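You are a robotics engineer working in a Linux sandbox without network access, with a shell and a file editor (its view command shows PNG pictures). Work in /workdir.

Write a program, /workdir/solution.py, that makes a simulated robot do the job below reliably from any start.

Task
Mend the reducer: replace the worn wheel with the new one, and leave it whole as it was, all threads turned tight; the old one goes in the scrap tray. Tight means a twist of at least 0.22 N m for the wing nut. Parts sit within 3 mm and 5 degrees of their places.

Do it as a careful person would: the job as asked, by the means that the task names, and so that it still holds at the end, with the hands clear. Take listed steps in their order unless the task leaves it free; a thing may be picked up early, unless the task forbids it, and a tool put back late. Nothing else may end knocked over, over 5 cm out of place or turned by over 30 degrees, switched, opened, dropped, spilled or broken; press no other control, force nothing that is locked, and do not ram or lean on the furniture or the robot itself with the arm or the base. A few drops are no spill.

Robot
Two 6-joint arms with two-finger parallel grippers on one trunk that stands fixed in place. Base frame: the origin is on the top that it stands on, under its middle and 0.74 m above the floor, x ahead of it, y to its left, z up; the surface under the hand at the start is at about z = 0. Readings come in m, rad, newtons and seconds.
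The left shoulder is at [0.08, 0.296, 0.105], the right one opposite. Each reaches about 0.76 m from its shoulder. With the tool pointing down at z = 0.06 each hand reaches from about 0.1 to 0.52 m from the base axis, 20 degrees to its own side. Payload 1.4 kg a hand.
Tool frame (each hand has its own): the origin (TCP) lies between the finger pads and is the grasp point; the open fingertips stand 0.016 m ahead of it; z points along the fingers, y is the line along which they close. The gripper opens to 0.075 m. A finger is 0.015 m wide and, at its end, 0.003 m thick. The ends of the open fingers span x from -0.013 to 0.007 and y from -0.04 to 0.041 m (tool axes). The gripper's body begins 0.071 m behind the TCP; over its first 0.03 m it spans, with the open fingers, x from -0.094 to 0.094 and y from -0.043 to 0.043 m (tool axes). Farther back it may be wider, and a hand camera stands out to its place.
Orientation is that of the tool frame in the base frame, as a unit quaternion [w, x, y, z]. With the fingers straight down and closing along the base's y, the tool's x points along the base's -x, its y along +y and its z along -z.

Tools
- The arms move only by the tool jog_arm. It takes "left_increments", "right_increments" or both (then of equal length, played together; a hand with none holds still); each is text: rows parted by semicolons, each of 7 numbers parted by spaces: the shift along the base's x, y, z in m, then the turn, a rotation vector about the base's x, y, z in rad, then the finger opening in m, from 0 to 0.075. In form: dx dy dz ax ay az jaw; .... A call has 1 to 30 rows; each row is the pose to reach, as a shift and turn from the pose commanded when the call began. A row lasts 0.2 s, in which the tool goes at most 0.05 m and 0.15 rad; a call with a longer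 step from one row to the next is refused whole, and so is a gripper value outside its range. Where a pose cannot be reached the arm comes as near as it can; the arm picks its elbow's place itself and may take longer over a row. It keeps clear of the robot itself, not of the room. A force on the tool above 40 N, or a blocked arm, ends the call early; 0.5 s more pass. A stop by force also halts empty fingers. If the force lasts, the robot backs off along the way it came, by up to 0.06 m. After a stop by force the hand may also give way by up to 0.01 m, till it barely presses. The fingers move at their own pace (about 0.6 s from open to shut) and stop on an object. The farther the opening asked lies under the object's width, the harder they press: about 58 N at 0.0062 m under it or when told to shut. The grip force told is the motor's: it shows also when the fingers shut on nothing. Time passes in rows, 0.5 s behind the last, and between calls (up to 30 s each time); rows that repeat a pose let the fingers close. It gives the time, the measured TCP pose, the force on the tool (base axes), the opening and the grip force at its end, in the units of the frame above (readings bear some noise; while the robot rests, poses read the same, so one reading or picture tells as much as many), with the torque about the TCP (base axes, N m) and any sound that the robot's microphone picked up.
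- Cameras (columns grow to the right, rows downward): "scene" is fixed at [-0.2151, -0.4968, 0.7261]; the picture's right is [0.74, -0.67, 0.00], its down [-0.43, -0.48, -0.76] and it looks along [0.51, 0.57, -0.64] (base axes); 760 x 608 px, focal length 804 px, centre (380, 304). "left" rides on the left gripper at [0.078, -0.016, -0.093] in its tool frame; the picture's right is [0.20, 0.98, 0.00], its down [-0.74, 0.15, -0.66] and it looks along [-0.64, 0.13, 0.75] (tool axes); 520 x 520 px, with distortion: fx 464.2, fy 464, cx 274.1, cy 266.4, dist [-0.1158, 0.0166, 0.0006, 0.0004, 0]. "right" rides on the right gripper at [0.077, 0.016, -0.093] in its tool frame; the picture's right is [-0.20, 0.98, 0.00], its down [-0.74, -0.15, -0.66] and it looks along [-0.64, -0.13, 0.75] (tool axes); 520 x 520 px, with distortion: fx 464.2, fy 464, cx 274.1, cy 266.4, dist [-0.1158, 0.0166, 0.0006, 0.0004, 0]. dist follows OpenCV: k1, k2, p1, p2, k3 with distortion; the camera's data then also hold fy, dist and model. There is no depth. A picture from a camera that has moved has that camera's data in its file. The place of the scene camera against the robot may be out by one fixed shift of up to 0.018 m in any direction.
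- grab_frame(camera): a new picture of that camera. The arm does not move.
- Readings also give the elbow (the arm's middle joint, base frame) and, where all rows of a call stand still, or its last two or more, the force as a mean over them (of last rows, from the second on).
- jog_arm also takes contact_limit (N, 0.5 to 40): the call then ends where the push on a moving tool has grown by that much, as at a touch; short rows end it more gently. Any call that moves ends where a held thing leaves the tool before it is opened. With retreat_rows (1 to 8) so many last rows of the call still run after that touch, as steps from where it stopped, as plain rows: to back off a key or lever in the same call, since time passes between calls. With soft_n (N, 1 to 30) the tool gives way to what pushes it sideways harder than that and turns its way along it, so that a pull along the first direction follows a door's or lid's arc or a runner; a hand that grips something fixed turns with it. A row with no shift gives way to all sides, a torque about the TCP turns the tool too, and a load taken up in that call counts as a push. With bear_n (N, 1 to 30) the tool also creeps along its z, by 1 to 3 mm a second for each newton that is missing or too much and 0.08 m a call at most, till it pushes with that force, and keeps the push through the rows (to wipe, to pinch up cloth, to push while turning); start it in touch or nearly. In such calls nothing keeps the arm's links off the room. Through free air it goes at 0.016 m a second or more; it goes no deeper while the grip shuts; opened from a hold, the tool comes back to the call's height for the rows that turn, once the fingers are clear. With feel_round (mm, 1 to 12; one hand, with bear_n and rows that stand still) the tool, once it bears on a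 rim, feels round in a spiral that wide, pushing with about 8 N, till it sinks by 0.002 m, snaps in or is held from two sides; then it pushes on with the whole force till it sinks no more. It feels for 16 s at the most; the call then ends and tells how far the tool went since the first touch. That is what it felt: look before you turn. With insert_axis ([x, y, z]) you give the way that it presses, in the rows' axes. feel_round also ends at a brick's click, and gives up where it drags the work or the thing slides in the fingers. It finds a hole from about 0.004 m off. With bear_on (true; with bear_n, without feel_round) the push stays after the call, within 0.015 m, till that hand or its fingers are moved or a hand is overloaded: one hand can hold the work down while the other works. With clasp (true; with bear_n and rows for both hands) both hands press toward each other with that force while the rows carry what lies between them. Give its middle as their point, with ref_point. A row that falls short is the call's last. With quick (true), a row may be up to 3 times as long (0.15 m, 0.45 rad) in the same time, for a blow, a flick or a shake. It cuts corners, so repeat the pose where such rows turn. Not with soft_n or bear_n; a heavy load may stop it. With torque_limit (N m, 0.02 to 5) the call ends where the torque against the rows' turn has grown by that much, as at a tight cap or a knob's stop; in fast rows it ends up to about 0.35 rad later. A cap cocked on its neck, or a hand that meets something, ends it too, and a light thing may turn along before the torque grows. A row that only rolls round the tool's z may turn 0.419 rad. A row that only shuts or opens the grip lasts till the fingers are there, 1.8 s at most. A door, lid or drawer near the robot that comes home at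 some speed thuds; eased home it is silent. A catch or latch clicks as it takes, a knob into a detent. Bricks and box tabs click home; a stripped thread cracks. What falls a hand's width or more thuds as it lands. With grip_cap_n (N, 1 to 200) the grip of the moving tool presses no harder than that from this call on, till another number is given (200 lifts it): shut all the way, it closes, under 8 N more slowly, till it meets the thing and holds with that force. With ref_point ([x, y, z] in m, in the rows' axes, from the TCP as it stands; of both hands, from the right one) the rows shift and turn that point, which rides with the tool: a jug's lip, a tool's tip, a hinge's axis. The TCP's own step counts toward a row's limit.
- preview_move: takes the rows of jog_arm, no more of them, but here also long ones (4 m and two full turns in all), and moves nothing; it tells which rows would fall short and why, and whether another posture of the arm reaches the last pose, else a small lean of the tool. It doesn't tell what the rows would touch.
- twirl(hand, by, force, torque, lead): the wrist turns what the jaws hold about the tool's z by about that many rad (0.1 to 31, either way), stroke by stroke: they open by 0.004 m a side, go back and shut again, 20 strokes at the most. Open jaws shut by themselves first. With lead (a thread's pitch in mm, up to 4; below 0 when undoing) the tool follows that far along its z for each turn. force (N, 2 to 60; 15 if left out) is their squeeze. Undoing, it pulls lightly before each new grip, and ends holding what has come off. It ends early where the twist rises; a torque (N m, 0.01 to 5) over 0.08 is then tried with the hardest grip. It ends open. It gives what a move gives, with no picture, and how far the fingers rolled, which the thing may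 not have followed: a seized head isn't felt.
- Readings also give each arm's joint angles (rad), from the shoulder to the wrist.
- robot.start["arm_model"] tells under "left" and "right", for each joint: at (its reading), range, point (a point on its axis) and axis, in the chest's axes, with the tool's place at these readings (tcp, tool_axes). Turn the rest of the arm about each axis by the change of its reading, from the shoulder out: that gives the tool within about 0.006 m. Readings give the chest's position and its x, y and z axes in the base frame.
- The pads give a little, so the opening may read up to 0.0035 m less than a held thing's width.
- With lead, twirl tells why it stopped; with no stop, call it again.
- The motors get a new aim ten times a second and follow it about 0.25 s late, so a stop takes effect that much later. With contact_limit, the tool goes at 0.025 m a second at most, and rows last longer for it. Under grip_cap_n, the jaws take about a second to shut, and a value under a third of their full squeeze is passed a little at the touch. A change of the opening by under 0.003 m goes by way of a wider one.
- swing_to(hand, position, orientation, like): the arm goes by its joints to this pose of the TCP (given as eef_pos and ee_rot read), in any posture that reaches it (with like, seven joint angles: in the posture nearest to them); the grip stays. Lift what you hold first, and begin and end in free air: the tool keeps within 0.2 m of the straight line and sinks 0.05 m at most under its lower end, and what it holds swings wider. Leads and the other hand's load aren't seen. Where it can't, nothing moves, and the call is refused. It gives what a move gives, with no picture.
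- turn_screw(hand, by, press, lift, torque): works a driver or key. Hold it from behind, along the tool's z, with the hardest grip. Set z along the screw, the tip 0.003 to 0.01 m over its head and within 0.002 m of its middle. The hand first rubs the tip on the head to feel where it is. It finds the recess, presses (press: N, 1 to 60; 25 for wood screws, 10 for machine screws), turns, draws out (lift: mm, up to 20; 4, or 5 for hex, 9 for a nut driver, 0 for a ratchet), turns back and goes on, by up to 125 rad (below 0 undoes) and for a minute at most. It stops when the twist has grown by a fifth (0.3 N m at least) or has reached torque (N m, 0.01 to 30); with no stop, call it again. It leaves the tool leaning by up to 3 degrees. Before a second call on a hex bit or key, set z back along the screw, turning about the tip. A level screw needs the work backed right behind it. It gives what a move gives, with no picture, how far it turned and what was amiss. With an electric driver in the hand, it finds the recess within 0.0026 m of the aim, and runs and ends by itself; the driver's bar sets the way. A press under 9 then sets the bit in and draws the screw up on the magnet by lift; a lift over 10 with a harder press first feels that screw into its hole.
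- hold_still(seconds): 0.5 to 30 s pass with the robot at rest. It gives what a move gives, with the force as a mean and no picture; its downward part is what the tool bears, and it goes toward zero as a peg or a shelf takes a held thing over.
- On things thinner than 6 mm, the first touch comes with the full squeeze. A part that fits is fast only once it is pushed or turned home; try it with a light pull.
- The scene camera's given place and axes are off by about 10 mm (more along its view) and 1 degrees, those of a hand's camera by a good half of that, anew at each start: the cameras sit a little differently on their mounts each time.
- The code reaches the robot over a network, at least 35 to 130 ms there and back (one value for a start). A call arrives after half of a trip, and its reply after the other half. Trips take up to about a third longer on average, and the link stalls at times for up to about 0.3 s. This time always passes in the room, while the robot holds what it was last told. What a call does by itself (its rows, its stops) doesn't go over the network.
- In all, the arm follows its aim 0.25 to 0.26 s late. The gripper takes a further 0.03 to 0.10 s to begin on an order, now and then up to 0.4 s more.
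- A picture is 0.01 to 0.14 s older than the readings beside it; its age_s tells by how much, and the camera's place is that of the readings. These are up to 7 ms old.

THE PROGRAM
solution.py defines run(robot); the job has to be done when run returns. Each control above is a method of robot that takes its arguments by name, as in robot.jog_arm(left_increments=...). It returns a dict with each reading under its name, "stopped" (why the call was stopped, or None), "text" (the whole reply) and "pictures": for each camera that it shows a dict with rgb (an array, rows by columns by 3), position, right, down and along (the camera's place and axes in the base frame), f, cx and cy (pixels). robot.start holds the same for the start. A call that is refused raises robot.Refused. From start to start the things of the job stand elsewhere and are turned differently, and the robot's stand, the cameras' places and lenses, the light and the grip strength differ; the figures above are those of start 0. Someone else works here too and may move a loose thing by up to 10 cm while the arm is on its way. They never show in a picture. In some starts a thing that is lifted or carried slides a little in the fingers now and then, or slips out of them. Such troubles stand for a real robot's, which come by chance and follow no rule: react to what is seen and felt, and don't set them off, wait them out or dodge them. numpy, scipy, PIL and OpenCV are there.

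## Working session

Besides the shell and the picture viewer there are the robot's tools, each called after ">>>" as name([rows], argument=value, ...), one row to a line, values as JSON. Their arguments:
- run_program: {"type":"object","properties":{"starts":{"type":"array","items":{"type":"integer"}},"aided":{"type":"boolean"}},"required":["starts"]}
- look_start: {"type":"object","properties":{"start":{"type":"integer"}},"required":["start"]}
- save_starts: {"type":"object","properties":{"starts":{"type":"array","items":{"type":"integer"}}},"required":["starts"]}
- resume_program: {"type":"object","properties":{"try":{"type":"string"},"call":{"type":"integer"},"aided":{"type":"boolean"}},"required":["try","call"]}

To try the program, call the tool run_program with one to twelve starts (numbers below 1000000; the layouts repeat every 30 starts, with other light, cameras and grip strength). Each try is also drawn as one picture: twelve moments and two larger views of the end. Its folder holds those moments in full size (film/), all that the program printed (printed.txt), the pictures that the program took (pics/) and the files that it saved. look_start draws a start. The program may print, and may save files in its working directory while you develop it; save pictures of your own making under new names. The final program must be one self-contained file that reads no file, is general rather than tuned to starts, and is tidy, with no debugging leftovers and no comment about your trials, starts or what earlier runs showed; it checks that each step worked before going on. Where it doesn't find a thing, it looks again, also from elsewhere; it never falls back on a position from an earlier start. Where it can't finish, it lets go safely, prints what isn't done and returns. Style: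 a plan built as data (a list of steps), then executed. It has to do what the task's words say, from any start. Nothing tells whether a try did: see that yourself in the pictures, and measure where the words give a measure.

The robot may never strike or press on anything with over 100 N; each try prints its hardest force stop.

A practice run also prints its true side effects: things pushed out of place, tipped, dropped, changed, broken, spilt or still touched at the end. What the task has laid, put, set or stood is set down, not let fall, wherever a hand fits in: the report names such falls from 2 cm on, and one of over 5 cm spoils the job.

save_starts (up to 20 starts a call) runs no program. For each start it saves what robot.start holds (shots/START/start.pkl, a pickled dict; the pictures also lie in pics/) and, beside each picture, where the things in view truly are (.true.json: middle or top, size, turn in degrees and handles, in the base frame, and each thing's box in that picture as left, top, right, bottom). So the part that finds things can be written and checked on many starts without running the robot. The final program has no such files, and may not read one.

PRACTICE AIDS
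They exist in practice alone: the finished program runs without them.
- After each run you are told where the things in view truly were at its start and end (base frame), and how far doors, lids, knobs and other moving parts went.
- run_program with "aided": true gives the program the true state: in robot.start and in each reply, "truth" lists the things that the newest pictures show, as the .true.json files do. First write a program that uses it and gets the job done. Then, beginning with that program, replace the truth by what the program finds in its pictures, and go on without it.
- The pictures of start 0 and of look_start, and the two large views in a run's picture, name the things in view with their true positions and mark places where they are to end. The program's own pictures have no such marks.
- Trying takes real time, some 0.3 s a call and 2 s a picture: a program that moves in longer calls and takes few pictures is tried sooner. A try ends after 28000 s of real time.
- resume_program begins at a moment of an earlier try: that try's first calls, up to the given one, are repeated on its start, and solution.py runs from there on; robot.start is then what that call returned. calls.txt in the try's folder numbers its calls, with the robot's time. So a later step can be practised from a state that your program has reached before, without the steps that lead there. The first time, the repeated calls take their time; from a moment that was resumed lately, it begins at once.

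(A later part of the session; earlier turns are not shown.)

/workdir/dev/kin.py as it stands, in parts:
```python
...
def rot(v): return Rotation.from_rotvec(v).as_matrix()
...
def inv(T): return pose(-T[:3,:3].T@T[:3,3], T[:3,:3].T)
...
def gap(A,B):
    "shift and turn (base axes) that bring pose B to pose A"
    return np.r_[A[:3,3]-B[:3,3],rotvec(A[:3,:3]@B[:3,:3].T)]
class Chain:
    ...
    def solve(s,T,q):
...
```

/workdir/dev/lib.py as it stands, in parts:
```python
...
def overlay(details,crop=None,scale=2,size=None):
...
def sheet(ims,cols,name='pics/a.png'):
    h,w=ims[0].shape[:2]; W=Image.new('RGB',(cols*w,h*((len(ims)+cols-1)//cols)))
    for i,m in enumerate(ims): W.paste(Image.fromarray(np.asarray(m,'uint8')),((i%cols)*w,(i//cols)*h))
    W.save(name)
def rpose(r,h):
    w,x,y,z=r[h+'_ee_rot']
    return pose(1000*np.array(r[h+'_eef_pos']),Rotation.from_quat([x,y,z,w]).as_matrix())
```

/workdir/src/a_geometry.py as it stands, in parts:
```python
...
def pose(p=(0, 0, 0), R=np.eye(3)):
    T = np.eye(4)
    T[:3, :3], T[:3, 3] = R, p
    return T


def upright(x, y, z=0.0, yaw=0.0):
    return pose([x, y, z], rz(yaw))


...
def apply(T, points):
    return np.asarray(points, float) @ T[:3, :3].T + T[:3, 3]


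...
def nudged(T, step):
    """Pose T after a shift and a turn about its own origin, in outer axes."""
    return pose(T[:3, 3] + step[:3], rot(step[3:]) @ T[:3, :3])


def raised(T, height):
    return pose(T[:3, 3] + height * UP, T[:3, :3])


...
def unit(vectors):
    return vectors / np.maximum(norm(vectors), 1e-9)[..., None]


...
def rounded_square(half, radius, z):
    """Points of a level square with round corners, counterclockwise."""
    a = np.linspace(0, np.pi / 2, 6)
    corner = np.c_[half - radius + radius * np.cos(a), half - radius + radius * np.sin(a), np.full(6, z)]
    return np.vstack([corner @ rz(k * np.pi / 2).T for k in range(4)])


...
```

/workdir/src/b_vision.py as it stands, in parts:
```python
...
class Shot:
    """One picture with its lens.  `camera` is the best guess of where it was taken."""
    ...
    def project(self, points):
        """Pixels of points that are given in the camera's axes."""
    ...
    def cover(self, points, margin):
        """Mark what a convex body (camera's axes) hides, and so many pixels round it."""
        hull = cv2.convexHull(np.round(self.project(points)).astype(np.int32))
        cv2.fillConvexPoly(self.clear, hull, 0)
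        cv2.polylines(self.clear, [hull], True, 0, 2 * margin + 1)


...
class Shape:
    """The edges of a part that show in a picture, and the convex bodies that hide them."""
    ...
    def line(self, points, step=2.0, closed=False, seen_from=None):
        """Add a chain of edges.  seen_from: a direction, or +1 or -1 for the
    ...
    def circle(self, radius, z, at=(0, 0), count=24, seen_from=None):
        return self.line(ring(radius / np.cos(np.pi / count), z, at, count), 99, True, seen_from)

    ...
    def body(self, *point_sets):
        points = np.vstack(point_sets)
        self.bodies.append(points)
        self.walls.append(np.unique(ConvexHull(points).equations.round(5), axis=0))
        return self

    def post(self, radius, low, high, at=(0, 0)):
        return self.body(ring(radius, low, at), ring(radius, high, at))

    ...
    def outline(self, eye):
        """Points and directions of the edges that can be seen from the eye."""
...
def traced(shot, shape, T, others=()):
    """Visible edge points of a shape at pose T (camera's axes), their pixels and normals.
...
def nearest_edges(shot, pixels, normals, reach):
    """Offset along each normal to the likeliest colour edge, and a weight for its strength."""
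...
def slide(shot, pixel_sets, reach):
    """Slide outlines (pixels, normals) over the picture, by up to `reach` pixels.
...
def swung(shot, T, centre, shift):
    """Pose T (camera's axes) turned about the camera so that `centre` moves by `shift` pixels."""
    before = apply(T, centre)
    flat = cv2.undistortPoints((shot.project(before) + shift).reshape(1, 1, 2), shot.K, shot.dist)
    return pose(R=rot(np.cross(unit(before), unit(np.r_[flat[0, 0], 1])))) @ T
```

```bash
cd /workdir; cat > dev/bundle.py <<'EOF'
from scipy.spatial import cKDTree
import copy
def raw(shape,eye):
    s=copy.copy(shape); s.walls=[]; s.edges=s.edges.copy(); s.edges[:,6:9]=0
    return s.outline(eye)
def bundle(groups,build,par,prior,iters=4,reaches=(3,2,2),show=True):
    """groups: list of dict(sights=lambda x,mk: [...(shot,key,T,others)], spread, x). build(par,key)->Shape"""
    names=list(prior); p0=dict(par)
    for it in range(iters):
        cache={}
        def mk(key,n=None):
            if (key,n) not in cache: cache[key,n]=build({**par,**({n:par[n]+1e-3} if n else {})},key)
            return cache[key,n]
        K=len(names); H=np.diag([prior[n]**-2. for n in names]); g=np.array([(p0[n]-par[n])*prior[n]**-2. for n in names])
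        for G in groups:
            sg=lambda x:[(s,mk(k),T,o) for s,k,T,o in G['sights'](x)]
            f=Fit(sg,G['spread'],reaches,G['x']); G['x']=f.x; G['fit']=f; n=len(f.x)
            A=np.zeros((K+n,K+n)); b=np.zeros(K+n); A[K:,K:]=np.diag(np.array(G['spread'],float)**-2); b[K:]=-f.x*np.array(G['spread'],float)**-2
            mv=[G['sights'](f.x+1e-4*e) for e in np.eye(n)]
            for i,(shot,key,T,o) in enumerate(G['sights'](f.x)):
                rows,px,nm=traced(shot,mk(key),T,o)
                if not len(rows): continue
                off,st=nearest_edges(shot,px,nm,reaches[-1]+1); eye=inv(T)[:3,3]
                r0=raw(mk(key),eye); idx=cKDTree(r0[:,:3]).query(rows[:,:3])[1]
                J=[]
                for nme in names:
                    r1=raw(mk(key,nme),eye)
                    J.append(np.sum((shot.project(apply(T,r1[idx,:3]))-px)*nm,1)/1e-3 if len(r1)==len(r0) else np.zeros(len(px)))
                J+=[np.sum((shot.project(apply(m[i][2],rows[:,:3]))-px)*nm,1)/1e-4 for m in mv]
                J=np.array(J).T; w=st/(1+(off/(0.5*reaches[-1]))**2)**2
                A+=J.T@(J*w[:,None]); b+=J.T@(w*off)
            S=A[:K,K:]@np.linalg.inv(A[K:,K:]); H+=A[:K,:K]-S@A[K:,:K]; g+=b[:K]-S@b[K:]
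        d=np.linalg.solve(H,g)
        for nme,v in zip(names,d): par[nme]+=1.4*v
    if show:
        sd=np.sqrt(np.diag(np.linalg.inv(H)))
        print(' '.join('%s=%.2f(%.2f)'%(n,par[n],s) for n,s in zip(names,sd)),'score %.3f'%np.mean([G['fit'].score for G in groups]),'last step %.3f'%np.abs(d).max())
def tagstats(groups):
    D=np.vstack([np.c_[d[1][:,9],d[4],d[5]] for G in groups for d in G['fit'].detail])
    for t in np.unique(D[:,0]):
        x=D[D[:,0]==t]; ok=x[:,2]>0.15
        print('tag %d n %d strength %.2f inl %.2f mean %.2f sd %.2f'%(t,len(x),x[:,2].mean(),np.mean(ok&(abs(x[:,1])<1)),x[ok,1].mean(),x[ok,1].std()))
EOF
cat > dev/fing1.py <<'EOF'
exec(open('dev/lib.py').read()); exec(open('dev/bundle.py').read())
Ms=pickle.load(open('dev/mounts.pkl','rb'))
par=dict(x0=3.,t0=3.,z0=16.,x1=3.,t1=7.7,z1=-11.,x2=3.,t2=22.,xf=-7.5,xf2=-40.,yi=0.,yi2=0.,xn=3.,yn=0.,zf=16.)
def build(p,jaw):
    s=Shape()
    for sg in (-1,1):
        P=lambda x,y,z:[x,sg*(jaw/2+y),z]
        s.tag=0
        s.line([P(p['x0'],p['t0'],p['z0']-1),P(p['x1'],p['t1'],p['z1'])],1.5)
        s.line([P(p['x1'],p['t1'],p['z1']),P(p['x2'],p['t2'],-45)],2)
        s.line([P(p['x0'],0.6,p['z0']),P(p['x0'],2.2,p['z0'])],0.3)
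        s.line([P(p['x0']-1,p['yi'],p['zf']),P(p['xf'],p['yi'],p['zf'])],1,seen_from=[0,-sg,0])
        s.line([P(p['xf'],p['yi'],p['zf']),P(p['xf2'],p['yi2'],-45)],3,seen_from=[0,-sg,0])
        if jaw>5: s.line([P(p['xn'],p['yn'],15),P(p['xn'],p['yi2'],-45)],2,seen_from=[0,sg,0])
    return s
groups=[]
def add(h,shots,name):
    G=dict(name=name,h=h,spread=[3.5]*3+[0.4*DEG]*3,sights=lambda x:[(s,j,inv(nudged(Ms[h],x)),()) for s,j in shots])
    s,j=shots[0]; sp=build(par,j); T=inv(Ms[h])
    sc,_,sh=slide(s,[traced(s,sp,T)[1:]],44)[0]
    x=np.r_[-Ms[h][:3,:2]@sh*T[2,3]/464,0,0,0]
    cache={j:build(par,j) for s,j in shots}
    G['x']=Fit(lambda x:[(s,cache[j],T,o) for s,j,T,o in G['sights'](x)],G['spread'],(16,12,8,5,3),x).x
    groups.append(G)
for s in [15,23,8]:
    log=pickle.load(open(f'runs/004_start{s}/log.pkl','rb'))
    for h in Ms:
        shots=[(Shot(e[4]),round(e[3][h+'_grip_width']*1000,0)) for e in log if e[0]=='pic' and e[1]==h and e[2]=='finger'][:5]
        if shots: add(h,shots,(s,h))
prior={k:5 for k in par}
bundle(groups,build,par,prior,4,(8,6))
for s in range(40):
    d=pickle.load(open(f'shots/{s}/start.pkl','rb'))
    for h in Ms: add(h,[(Shot(d['pictures'][h]),75.)],(s,h))
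bundle(groups,build,par,prior,3,(6,4))
bundle(groups,build,par,prior,4,(3,2))
tagstats(groups)
for G in groups[:4]: print(G['name'],G['x'][:3],G['x'][3:]/DEG,G['fit'].score,G['fit'].doubt[:3],G['fit'].doubt[3:]/DEG)
for h in Ms:
    X=np.array([np.r_[G['x'][:3],G['x'][3:]/DEG] for G in groups[4:] if G['h']==h]); print(h,X.mean(0),X.std(0),np.abs(X).max(0))
print(np.sort([G['fit'].score for G in groups]))
sheet([overlay([d],(0,0,520),1.2) for G in (groups[0],groups[3]) for d in G['fit'].detail[::2]],3)
pickle.dump((par,{G['name']:G['x'] for G in groups[:4]}),open('dev/fing.pkl','wb'))
EOF
time python3 dev/fing1.py
```

```text
x0=6.40(1.37) t0=3.06(0.05) z0=15.74(1.44) x1=6.60(1.35) t1=7.64(0.06) z1=-11.53(1.44) x2=6.91(1.34) t2=21.42(0.59) xf=-6.80(1.37) xf2=-58.04(1.81) yi=-0.09(0.04) yi2=2.52(0.08) xn=4.62(1.42) yn=-0.67(0.10) zf=15.20(1.44) score 0.846 last step 0.367
x0=5.52(0.39) t0=2.97(0.04) z0=15.32(0.40) x1=5.59(0.38) t1=7.60(0.04) z1=-11.85(0.40) x2=5.68(0.39) t2=21.32(0.19) xf=-7.87(0.40) xf2=-59.79(0.53) yi=-0.08(0.03) yi2=2.68(0.04) xn=4.50(0.64) yn=-0.73(0.06) zf=15.00(0.40) score 0.806 last step 0.145
x0=5.53(0.39) t0=2.95(0.04) z0=15.32(0.40) x1=5.59(0.38) t1=7.59(0.04) z1=-11.85(0.40) x2=5.73(0.39) t2=21.27(0.19) xf=-8.18(0.40) xf2=-59.60(0.53) yi=-0.03(0.04) yi2=2.69(0.04) xn=4.94(0.67) yn=-0.79(0.07) zf=15.14(0.40) score 0.810 last step 0.004
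tag 0 n 3600 strength 0.62 inl 0.96 mean 0.04 sd 0.32
tag 1 n 2617 strength 0.64 inl 0.94 mean -0.01 sd 0.25
tag 2 n 1000 strength 0.62 inl 0.82 mean 0.03 sd 0.66
tag 3 n 2509 strength 0.61 inl 0.86 mean -0.03 sd 0.56
tag 4 n 4900 strength 0.68 inl 0.82 mean -0.00 sd 0.63
tag 5 n 193 strength 0.53 inl 0.76 mean 0.00 sd 0.77
(15, 'left') [ 2.64  3.77 -0.07] [ 0.02 -0.18 -0.14] 0.8798461423152522 [0.1  0.12 0.14] [0.04 0.07 0.05]
(23, 'left') [ 3.9  -2.38 -7.76] [ 0.03  0.49 -0.29] 0.8493765577036508 [0.13 0.14 0.17] [0.04 0.08 0.05]
(23, 'right') [-5.52 -0.36 -0.65] [0.25 0.19 0.19] 0.8297610704934084 [0.11 0.12 0.14] [0.04 0.07 0.05]
(8, 'right') [-3.82  3.57  2.18] [-0.12  0.19 -0.39] 0.8104736787461112 [0.12 0.12 0.15] [0.04 0.08 0.05]
left [-0.37 -0.04  0.48  0.02  0.01  0.05] [3.54 2.87 3.68 0.26 0.28 0.2 ] [11.08 10.6   8.16  0.75  0.73  0.43]
right [ 0.44  1.21 -0.26  0.    0.   -0.09] [3.95 3.13 4.12 0.24 0.3  0.27] [11.11  7.77  7.42  0.62  0.83  0.63]
[0.41 0.42 0.43 0.45 0.47 0.47 0.49 0.49 0.49 0.51 0.76 0.76 0.77 0.77 0.78 0.8  0.8  0.81 0.81 0.81 0.82 0.82 0.82 0.83 0.83 0.83 0.83 0.84 0.84 0.84 0.85 0.85 0.85 0.85 0.85 0.85 0.85 0.85 0.86
 0.86 0.86 0.86 0.86 0.86 0.86 0.86 0.87 0.87 0.87 0.87 0.87 0.87 0.87 0.87 0.87 0.87 0.88 0.88 0.88 0.88 0.88 0.88 0.88 0.88 0.88 0.88 0.89 0.89 0.89 0.89 0.89 0.89 0.89 0.89 0.89 0.89 0.89 0.89
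 0.9  0.9  0.9  0.9  0.91 0.92]
real	0m8.422s
user	0m7.751s
sys	0m0.845s
```

View /workdir/pics/a.png

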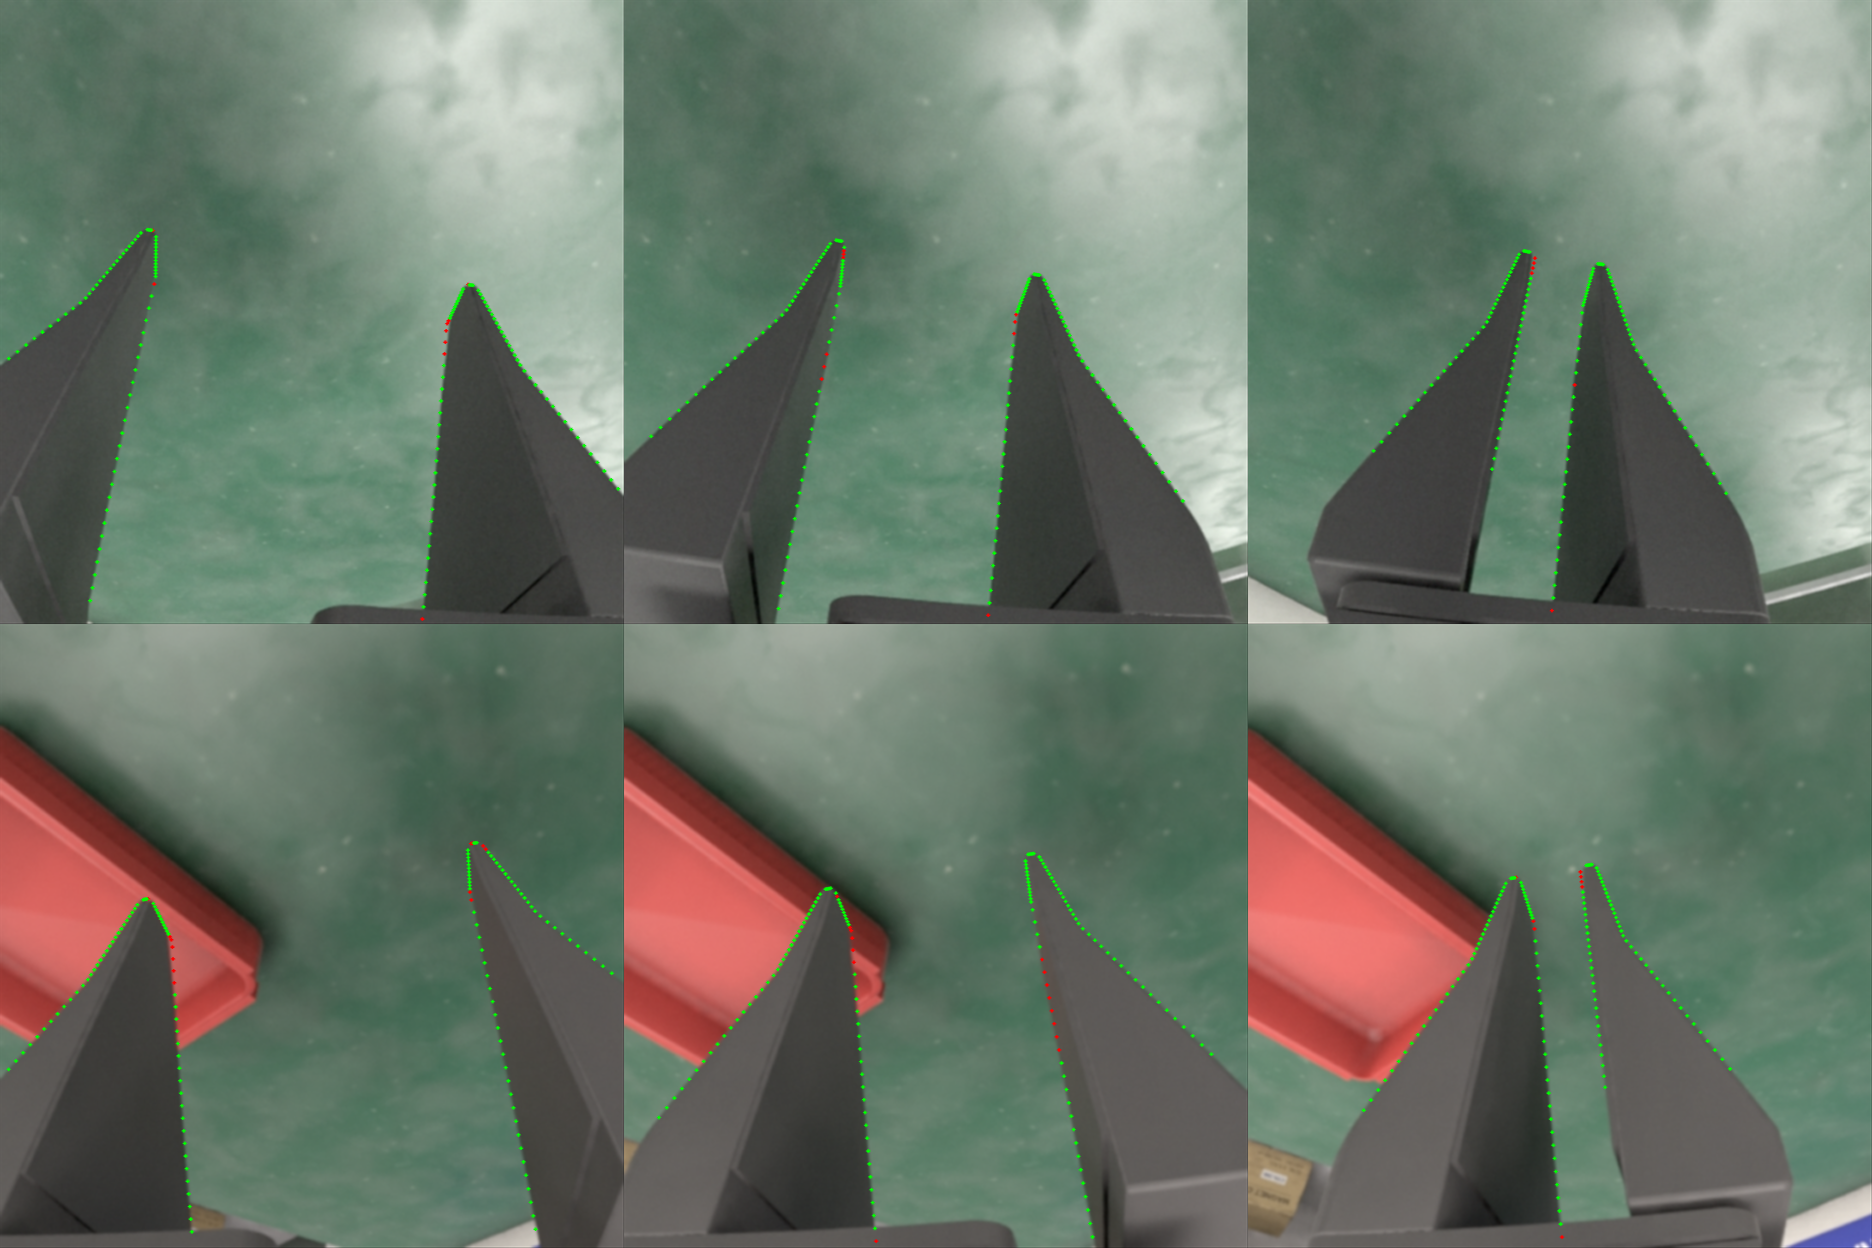

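```bash
cd /workdir; python3 - <<'EOF'
s=open('dev/fing1.py').read()
s=s.replace("par=dict(x0=3.,t0=3.,z0=16.,x1=3.,t1=7.7,z1=-11.,x2=3.,t2=22.,xf=-7.5,xf2=-40.,yi=0.,yi2=0.,xn=3.,yn=0.,zf=16.)",
"par=dict(x0=5.5,t0=3.,z0=15.3,x1=5.6,t1=7.6,z1=-11.8,x2=5.7,t2=21.3,xf=-8.,xf2=-55.,yi=0.,yi2=2.5,xn=5.,yn=0.,zf=15.2,xm=-20.,ym=0.5,yn2=2.)")
s=s.replace("P(p['xf2'],p['yi2'],-45)],3","P(p['xm'],p['ym'],0),P(p['xf2'],p['yi2'],-40)],3")
s=s.replace("P(p['xn'],p['yi2'],-45)","P(p['xn'],p['yn2'],-40)")
s=s.replace("""    sc,_,sh=slide(s,[traced(s,sp,T)[1:]],44)[0]
    x=np.r_[-Ms[h][:3,:2]@sh*T[2,3]/464,0,0,0]""","""    dz=np.arange(-14,15,2.)
    sc,k,sh=slide(s,[traced(s,sp,raised(T,z))[1:] for z in dz],56)[0]
    x=np.r_[-Ms[h][:3,:3]@np.r_[sh*T[2,3]/464,dz[k]],0,0,0]""")
s=s.replace("[3.5]*3+[0.4*DEG]*3","[3.5]*3+[0.3*DEG]*3")
open('dev/fing1.py','w').write(s)
EOF
python3 dev/fing1.py
```

```text
x0=5.42(1.31) t0=3.04(0.05) z0=14.71(0.77) x1=5.64(1.30) t1=7.64(0.06) z1=-12.55(0.78) x2=5.95(1.30) t2=21.03(0.34) xf=-5.88(1.32) xf2=-54.70(1.47) yi=0.14(0.05) yi2=2.55(0.09) xn=3.62(1.38) yn=-0.64(0.07) zf=14.95(0.76) xm=-18.68(1.43) ym=0.09(0.06) yn2=2.15(0.07) score 0.911 last step 0.442
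x0=5.71(0.39) t0=2.97(0.04) z0=14.31(0.29) x1=5.78(0.38) t1=7.60(0.04) z1=-12.77(0.29) x2=5.94(0.39) t2=20.89(0.16) xf=-5.52(0.40) xf2=-54.85(0.48) yi=0.10(0.03) yi2=2.62(0.05) xn=3.98(0.66) yn=-0.66(0.06) zf=14.61(0.28) xm=-18.62(0.46) ym=0.11(0.04) yn2=2.12(0.06) score 0.918 last step 0.047
x0=5.72(0.39) t0=2.95(0.04) z0=14.40(0.29) x1=5.78(0.38) t1=7.59(0.04) z1=-12.72(0.30) x2=5.97(0.39) t2=20.89(0.16) xf=-5.49(0.40) xf2=-54.85(0.49) yi=0.08(0.04) yi2=2.61(0.05) xn=4.33(0.72) yn=-0.72(0.07) zf=14.62(0.29) xm=-18.61(0.46) ym=0.11(0.04) yn2=2.18(0.07) score 0.921 last step 0.017
tag 0 n 3600 strength 0.64 inl 0.99 mean 0.04 sd 0.28
tag 1 n 2492 strength 0.67 inl 0.99 mean -0.00 sd 0.25
tag 2 n 1000 strength 0.65 inl 0.86 mean 0.04 sd 0.66
tag 3 n 1930 strength 0.64 inl 0.99 mean -0.02 sd 0.26
tag 4 n 4818 strength 0.73 inl 0.98 mean -0.01 sd 0.25
tag 5 n 181 strength 0.56 inl 0.82 mean -0.06 sd 0.73
(15, 'left') [ 2.91  3.84 -0.86] [ 0.03 -0.23 -0.11] 0.9535434040790002 [0.11 0.12 0.14] [0.04 0.07 0.05]
(23, 'left') [ 4.18 -2.39 -8.5 ] [ 0.02  0.42 -0.29] 0.9218751109623105 [0.13 0.14 0.16] [0.04 0.08 0.06]
(23, 'right') [-5.23 -0.39 -1.48] [0.24 0.13 0.17] 0.9025640662607765 [0.12 0.13 0.14] [0.04 0.08 0.05]
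(8, 'right') [-3.57  3.54  1.4 ] [-0.13  0.14 -0.4 ] 0.872667753364785 [0.12 0.12 0.15] [0.04 0.08 0.05]
left [-0.62 -0.19  0.37 -0.   -0.01 -0.01] [4.43 2.31 5.31 0.24 0.25 0.17] [11.17  5.72 12.95  0.72  0.57  0.46]
right [ 0.66  1.33 -1.09  0.03 -0.02 -0.04] [4.53 3.12 4.73 0.21 0.24 0.23] [11.33  8.02  9.88  0.5   0.6   0.59]
[0.79 0.81 0.81 0.83 0.85 0.85 0.86 0.86 0.86 0.86 0.87 0.87 0.88 0.88 0.89 0.89 0.89 0.89 0.9  0.9  0.9  0.9  0.91 0.91 0.91 0.91 0.92 0.92 0.92 0.92 0.92 0.92 0.92 0.92 0.92 0.93 0.93 0.93 0.93
 0.93 0.93 0.93 0.93 0.93 0.93 0.94 0.94 0.94 0.94 0.94 0.94 0.94 0.94 0.94 0.94 0.94 0.94 0.94 0.95 0.95 0.95 0.95 0.95 0.95 0.95 0.95 0.95 0.95 0.96 0.96 0.96 0.96 0.96 0.96 0.96 0.96 0.96 0.97
 0.97 0.97 0.97 0.97 0.97 0.98]
```

```bash
cd /workdir; cat > src/c_shapes.py <<'EOF'
# ---------------------------------------------------------------- the hand and the parts

TIP = 14.5              # the fingertips, ahead of the TCP


def finger_shape(jaw):
    """Both fingers in the tool's axes."""
    shape = Shape()
    for side in (-1, 1):
        def placed(points):
            return (np.array(points, float) + [0, jaw / 2, 0]) * [1, side, 1]
        shape.line(placed([(5.72, 2.95, 13.4), (5.78, 7.59, -12.7), (5.97, 20.9, -45)]), 1.7)
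        shape.line(placed([(5.72, 0.6, 14.4), (5.72, 2.2, 14.4)]), 0.4)
        shape.line(placed([(4.7, 0.08, 14.6), (-5.5, 0.08, 14.6)]), 1, seen_from=[0, -side, 0])
        shape.line(placed([(-5.5, 0.08, 14.6), (-18.6, 0.11, 0), (-54.85, 2.6, -40)]), 3, seen_from=[0, -side, 0])
        knee = box((-30, 5.8), (0, 7.6), [-12.7])
        shape.body(placed(box((-5.5, 5.7), (0, 3), [TIP])), placed(knee))
        shape.body(placed(knee), placed(box((-70, 6), (2, 27), [-58])))
    return shape


EOF
cat > src/d_chain.py <<'EOF'
# ---------------------------------------------------------------- the arms

JOINTS = [0, 1, 3, 4, 5, 6]


class Chain:
    """The kinematics of one arm, as the robot tells them."""

    def __init__(self, start, side):
        model = start["arm_model"][side]
        chest = np.array(start["chest position"])
        self.at = np.array(model["at"])[JOINTS]
        self.range = np.array(model["range"])[JOINTS]
        self.points = 1000 * (np.array(model["point"])[JOINTS] + chest)
        self.axes = unit(np.array(model["axis"])[JOINTS])
        axes = Rotation.from_matrix(np.transpose(model["tool_axes"])).as_matrix()
        self.tool = pose(1000 * (model["tcp"] + chest), axes)

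    def forward(self, q):
        """The tool's pose, and a point and the direction of each joint's axis."""
        T, points, axes = np.eye(4), [], []
        for point, axis, angle in zip(self.points, self.axes, q - self.at):
            points.append(apply(T, point))
            axes.append(T[:3, :3] @ axis)
            R = rot(axis * angle)
            T = T @ pose(point - R @ point, R)
        return T @ self.tool, np.array(points), np.array(axes)

    def solve(self, T, q):
        """Joint angles near q that bring the tool to T, or None."""
        q = np.array(q, float)
        scale = np.r_[np.full(3, 0.003), np.ones(3)]
        for _ in range(25):
            tool, points, axes = self.forward(q)
            error = gap(T, tool) * scale
            if np.abs(error).max() < 1e-5:
                return q
            J = (np.c_[np.cross(axes, tool[:3, 3] - points), axes] * scale).T
            step = np.linalg.solve(J.T @ J + 1e-5 * np.eye(6), J.T @ error)
            q += step / max(1, np.abs(step).max() / 0.5)
        return None


EOF
cat > dev/hous1.py <<'EOF'
exec(open('dev/lib.py').read()); exec(open('dev/bundle.py').read())
Ms=pickle.load(open('dev/mounts.pkl','rb')); _,MX=pickle.load(open('dev/fing.pkl','rb'))
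par=dict(half=52.,rc=10.,zc=58.,rh=3.,rp=1.6,zp=57.,rs=10.,zs=74.,rb=15.,zb=73.5,rsh=6.,zsh=89.,rn=6.,zn=68.,hb=52.,rb2=15.,lw=20.,l0=12.,l1=38.,lx=52.,ly=0.,d=40.)
def build(p,key):
    s=Shape()
    s.line(rounded_square(p['half'],p['rc'],p['zc']),3,True)
    for sg in (-1,1):
        s.tag=1
        at=(sg*p['d'],sg*p['d']); s.circle(p['rp'],p['zp'],at,12)
        at=(sg*p['d'],-sg*p['d']); s.circle(p['rn'],p['zn'],at,16); s.post(6,58,68,at)
    s.circle(p['rs'],p['zs'],count=32); s.circle(p['rb'],p['zb'],count=24,seen_from=1); s.circle(p['rsh'],p['zsh']); s.circle(p['rb2'],58,seen_from=1)
    s.line(rounded_square(p['hb'],p['rc'],0),4,True,1)
    s.line([(-p['lx'],p['ly']-p['lw'],p['l0']),(-p['lx'],p['ly']+p['lw'],p['l0']),(-p['lx'],p['ly']+p['lw'],p['l1']),(-p['lx'],p['ly']-p['lw'],p['l1'])],3,True,[-1,0,-0.2])
    s.post(6,58,89).post(15,58,73).body(rounded_square(51.5,10,0),rounded_square(51.5,10,56)).body(box((17,66),(-76,-50),(0,48)))
    return s
if __name__=='__main__':
  groups=[]; sp=build(par,0)
  for s in [15,23,8]:
    log=pickle.load(open(f'runs/004_start{s}/log.pkl','rb')); C=[t['centre'] for t in log[0][1]['truth'] if t['name']=='keyed shaft'][0]; H=upright(C[0]*1000,C[1]*1000)
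    for h in Ms:
        corr=np.zeros(6)
        for e in log:
            if e[0]!='pic' or e[1]!=h or e[2]=='finger': continue
            sh=Shot(e[4]); M=nudged(Ms[h],MX[s,h]); Tr=rpose(e[3],h)
            for b in finger_shape(75).bodies: sh.cover(apply(inv(M),b),3)
            T0=inv(nudged(Tr,corr)@M)@H
            cands=[raised(T0,dz)@upright(0,0,0,a*DEG) for a in range(-9,10,3) for dz in (-10,0,10)]
            best=None
            for sc,k,shift in slide(sh,[traced(sh,sp,T)[1:] for T in cands],70)[:2]:
                T1=swung(sh,cands[k],[0,0,58],shift)
                sights=lambda x,T1=T1,sh=sh:[(sh,0,T1@nudged(pose([0,0,58]),x)@pose([0,0,-58]),())]
                spread=[10]*3+[5*DEG]*3
                f=Fit(lambda x:[(sh,sp,sights(x)[0][2],())],spread,(12,8,6,4,3,3))
                if best is None or f.score>best['score']: best=dict(name=(s,h),tag=e[2],sights=sights,spread=spread,x=f.x,score=f.score,r=e[3],told=sh.told,H=H,M=M)
            groups.append(best)
            if best['score']>0.35: corr=gap(H@inv(best['sights'](best['x'])[0][2])@inv(M),Tr)
  print(np.sort([G['score'] for G in groups])[::7])
  prior={k:3 for k in par if k not in('zc','d')}
  bundle(groups,build,par,prior,3,(8,6)); bundle(groups,build,par,prior,3,(4,3)); bundle(groups,build,par,prior,3,(2,2)); tagstats(groups)
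  print(np.sort([G['fit'].score for G in groups])[::7])
  sheet([overlay(G['fit'].detail,size=640) for G in groups[4::24]],3)
  pickle.dump([dict(name=G['name'],tag=G['tag'],cam=G['H']@inv(G['sights'](G['x'])[0][2]),r=G['r'],told=G['told'],H=G['H'],M=G['M'],score=G['fit'].score,doubt=G['fit'].doubt,info=G['fit'].information) for G in groups],open('dev/cams.pkl','wb'))
EOF
time python3 dev/hous1.py
```

```text
[0.45 0.51 0.53 0.55 0.55 0.56 0.57 0.57 0.58 0.6  0.61 0.61 0.61 0.62 0.63 0.64 0.64 0.66 0.67 0.7 ]
half=51.92(0.01) rc=10.93(0.05) rh=3.00(3.00) rp=2.06(0.01) zp=57.02(0.03) rs=9.43(0.01) zs=74.14(0.03) rb=18.51(0.10) zb=74.33(0.17) rsh=6.29(0.01) zsh=90.45(0.03) rn=6.77(0.01) zn=68.98(0.02) hb=51.34(0.02) rb2=14.69(0.03) lw=22.08(0.03) l0=10.26(0.13) l1=43.63(0.11) lx=52.46(0.04) ly=0.01(0.03) score 0.690 last step 1.925
half=51.94(0.01) rc=10.97(0.05) rh=3.00(3.00) rp=1.99(0.01) zp=57.20(0.03) rs=9.43(0.01) zs=74.11(0.03) rb=19.51(0.03) zb=75.65(0.09) rsh=6.02(0.01) zsh=90.54(0.03) rn=6.89(0.01) zn=69.02(0.03) hb=51.34(0.03) rb2=14.69(0.03) lw=22.25(0.03) l0=9.83(0.12) l1=42.70(0.10) lx=52.29(0.04) ly=0.02(0.03) score 0.767 last step 0.119
half=51.94(0.01) rc=10.99(0.05) rh=3.00(3.00) rp=1.98(0.01) zp=57.26(0.03) rs=9.44(0.01) zs=74.06(0.04) rb=19.05(0.03) zb=73.17(0.08) rsh=6.00(0.01) zsh=90.51(0.03) rn=6.94(0.01) zn=69.06(0.03) hb=51.29(0.03) rb2=14.68(0.04) lw=22.25(0.03) l0=9.82(0.13) l1=42.67(0.10) lx=52.26(0.04) ly=0.02(0.03) score 0.786 last step 0.622
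tag 0 n 15259 strength 0.61 inl 0.92 mean 0.00 sd 0.40
tag 1 n 2970 strength 0.81 inl 0.91 mean 0.06 sd 0.50
tag 2 n 3899 strength 0.65 inl 0.69 mean -0.13 sd 0.77
tag 3 n 3388 strength 0.62 inl 0.85 mean -0.05 sd 0.60
tag 4 n 1451 strength 0.71 inl 0.91 mean 0.21 sd 0.55
tag 5 n 3181 strength 0.62 inl 0.84 mean 0.10 sd 0.53
tag 6 n 1505 strength 0.23 inl 0.21 mean 0.18 sd 1.26
tag 7 n 2714 strength 0.58 inl 0.72 mean 0.08 sd 0.79
tag 8 n 1556 strength 0.86 inl 1.00 mean -0.03 sd 0.22
[0.69 0.72 0.74 0.74 0.75 0.76 0.76 0.77 0.78 0.79 0.79 0.8  0.8  0.8  0.81 0.81 0.82 0.83 0.84 0.84]
real	0m23.135s
user	0m22.275s
sys	0m1.049s
```

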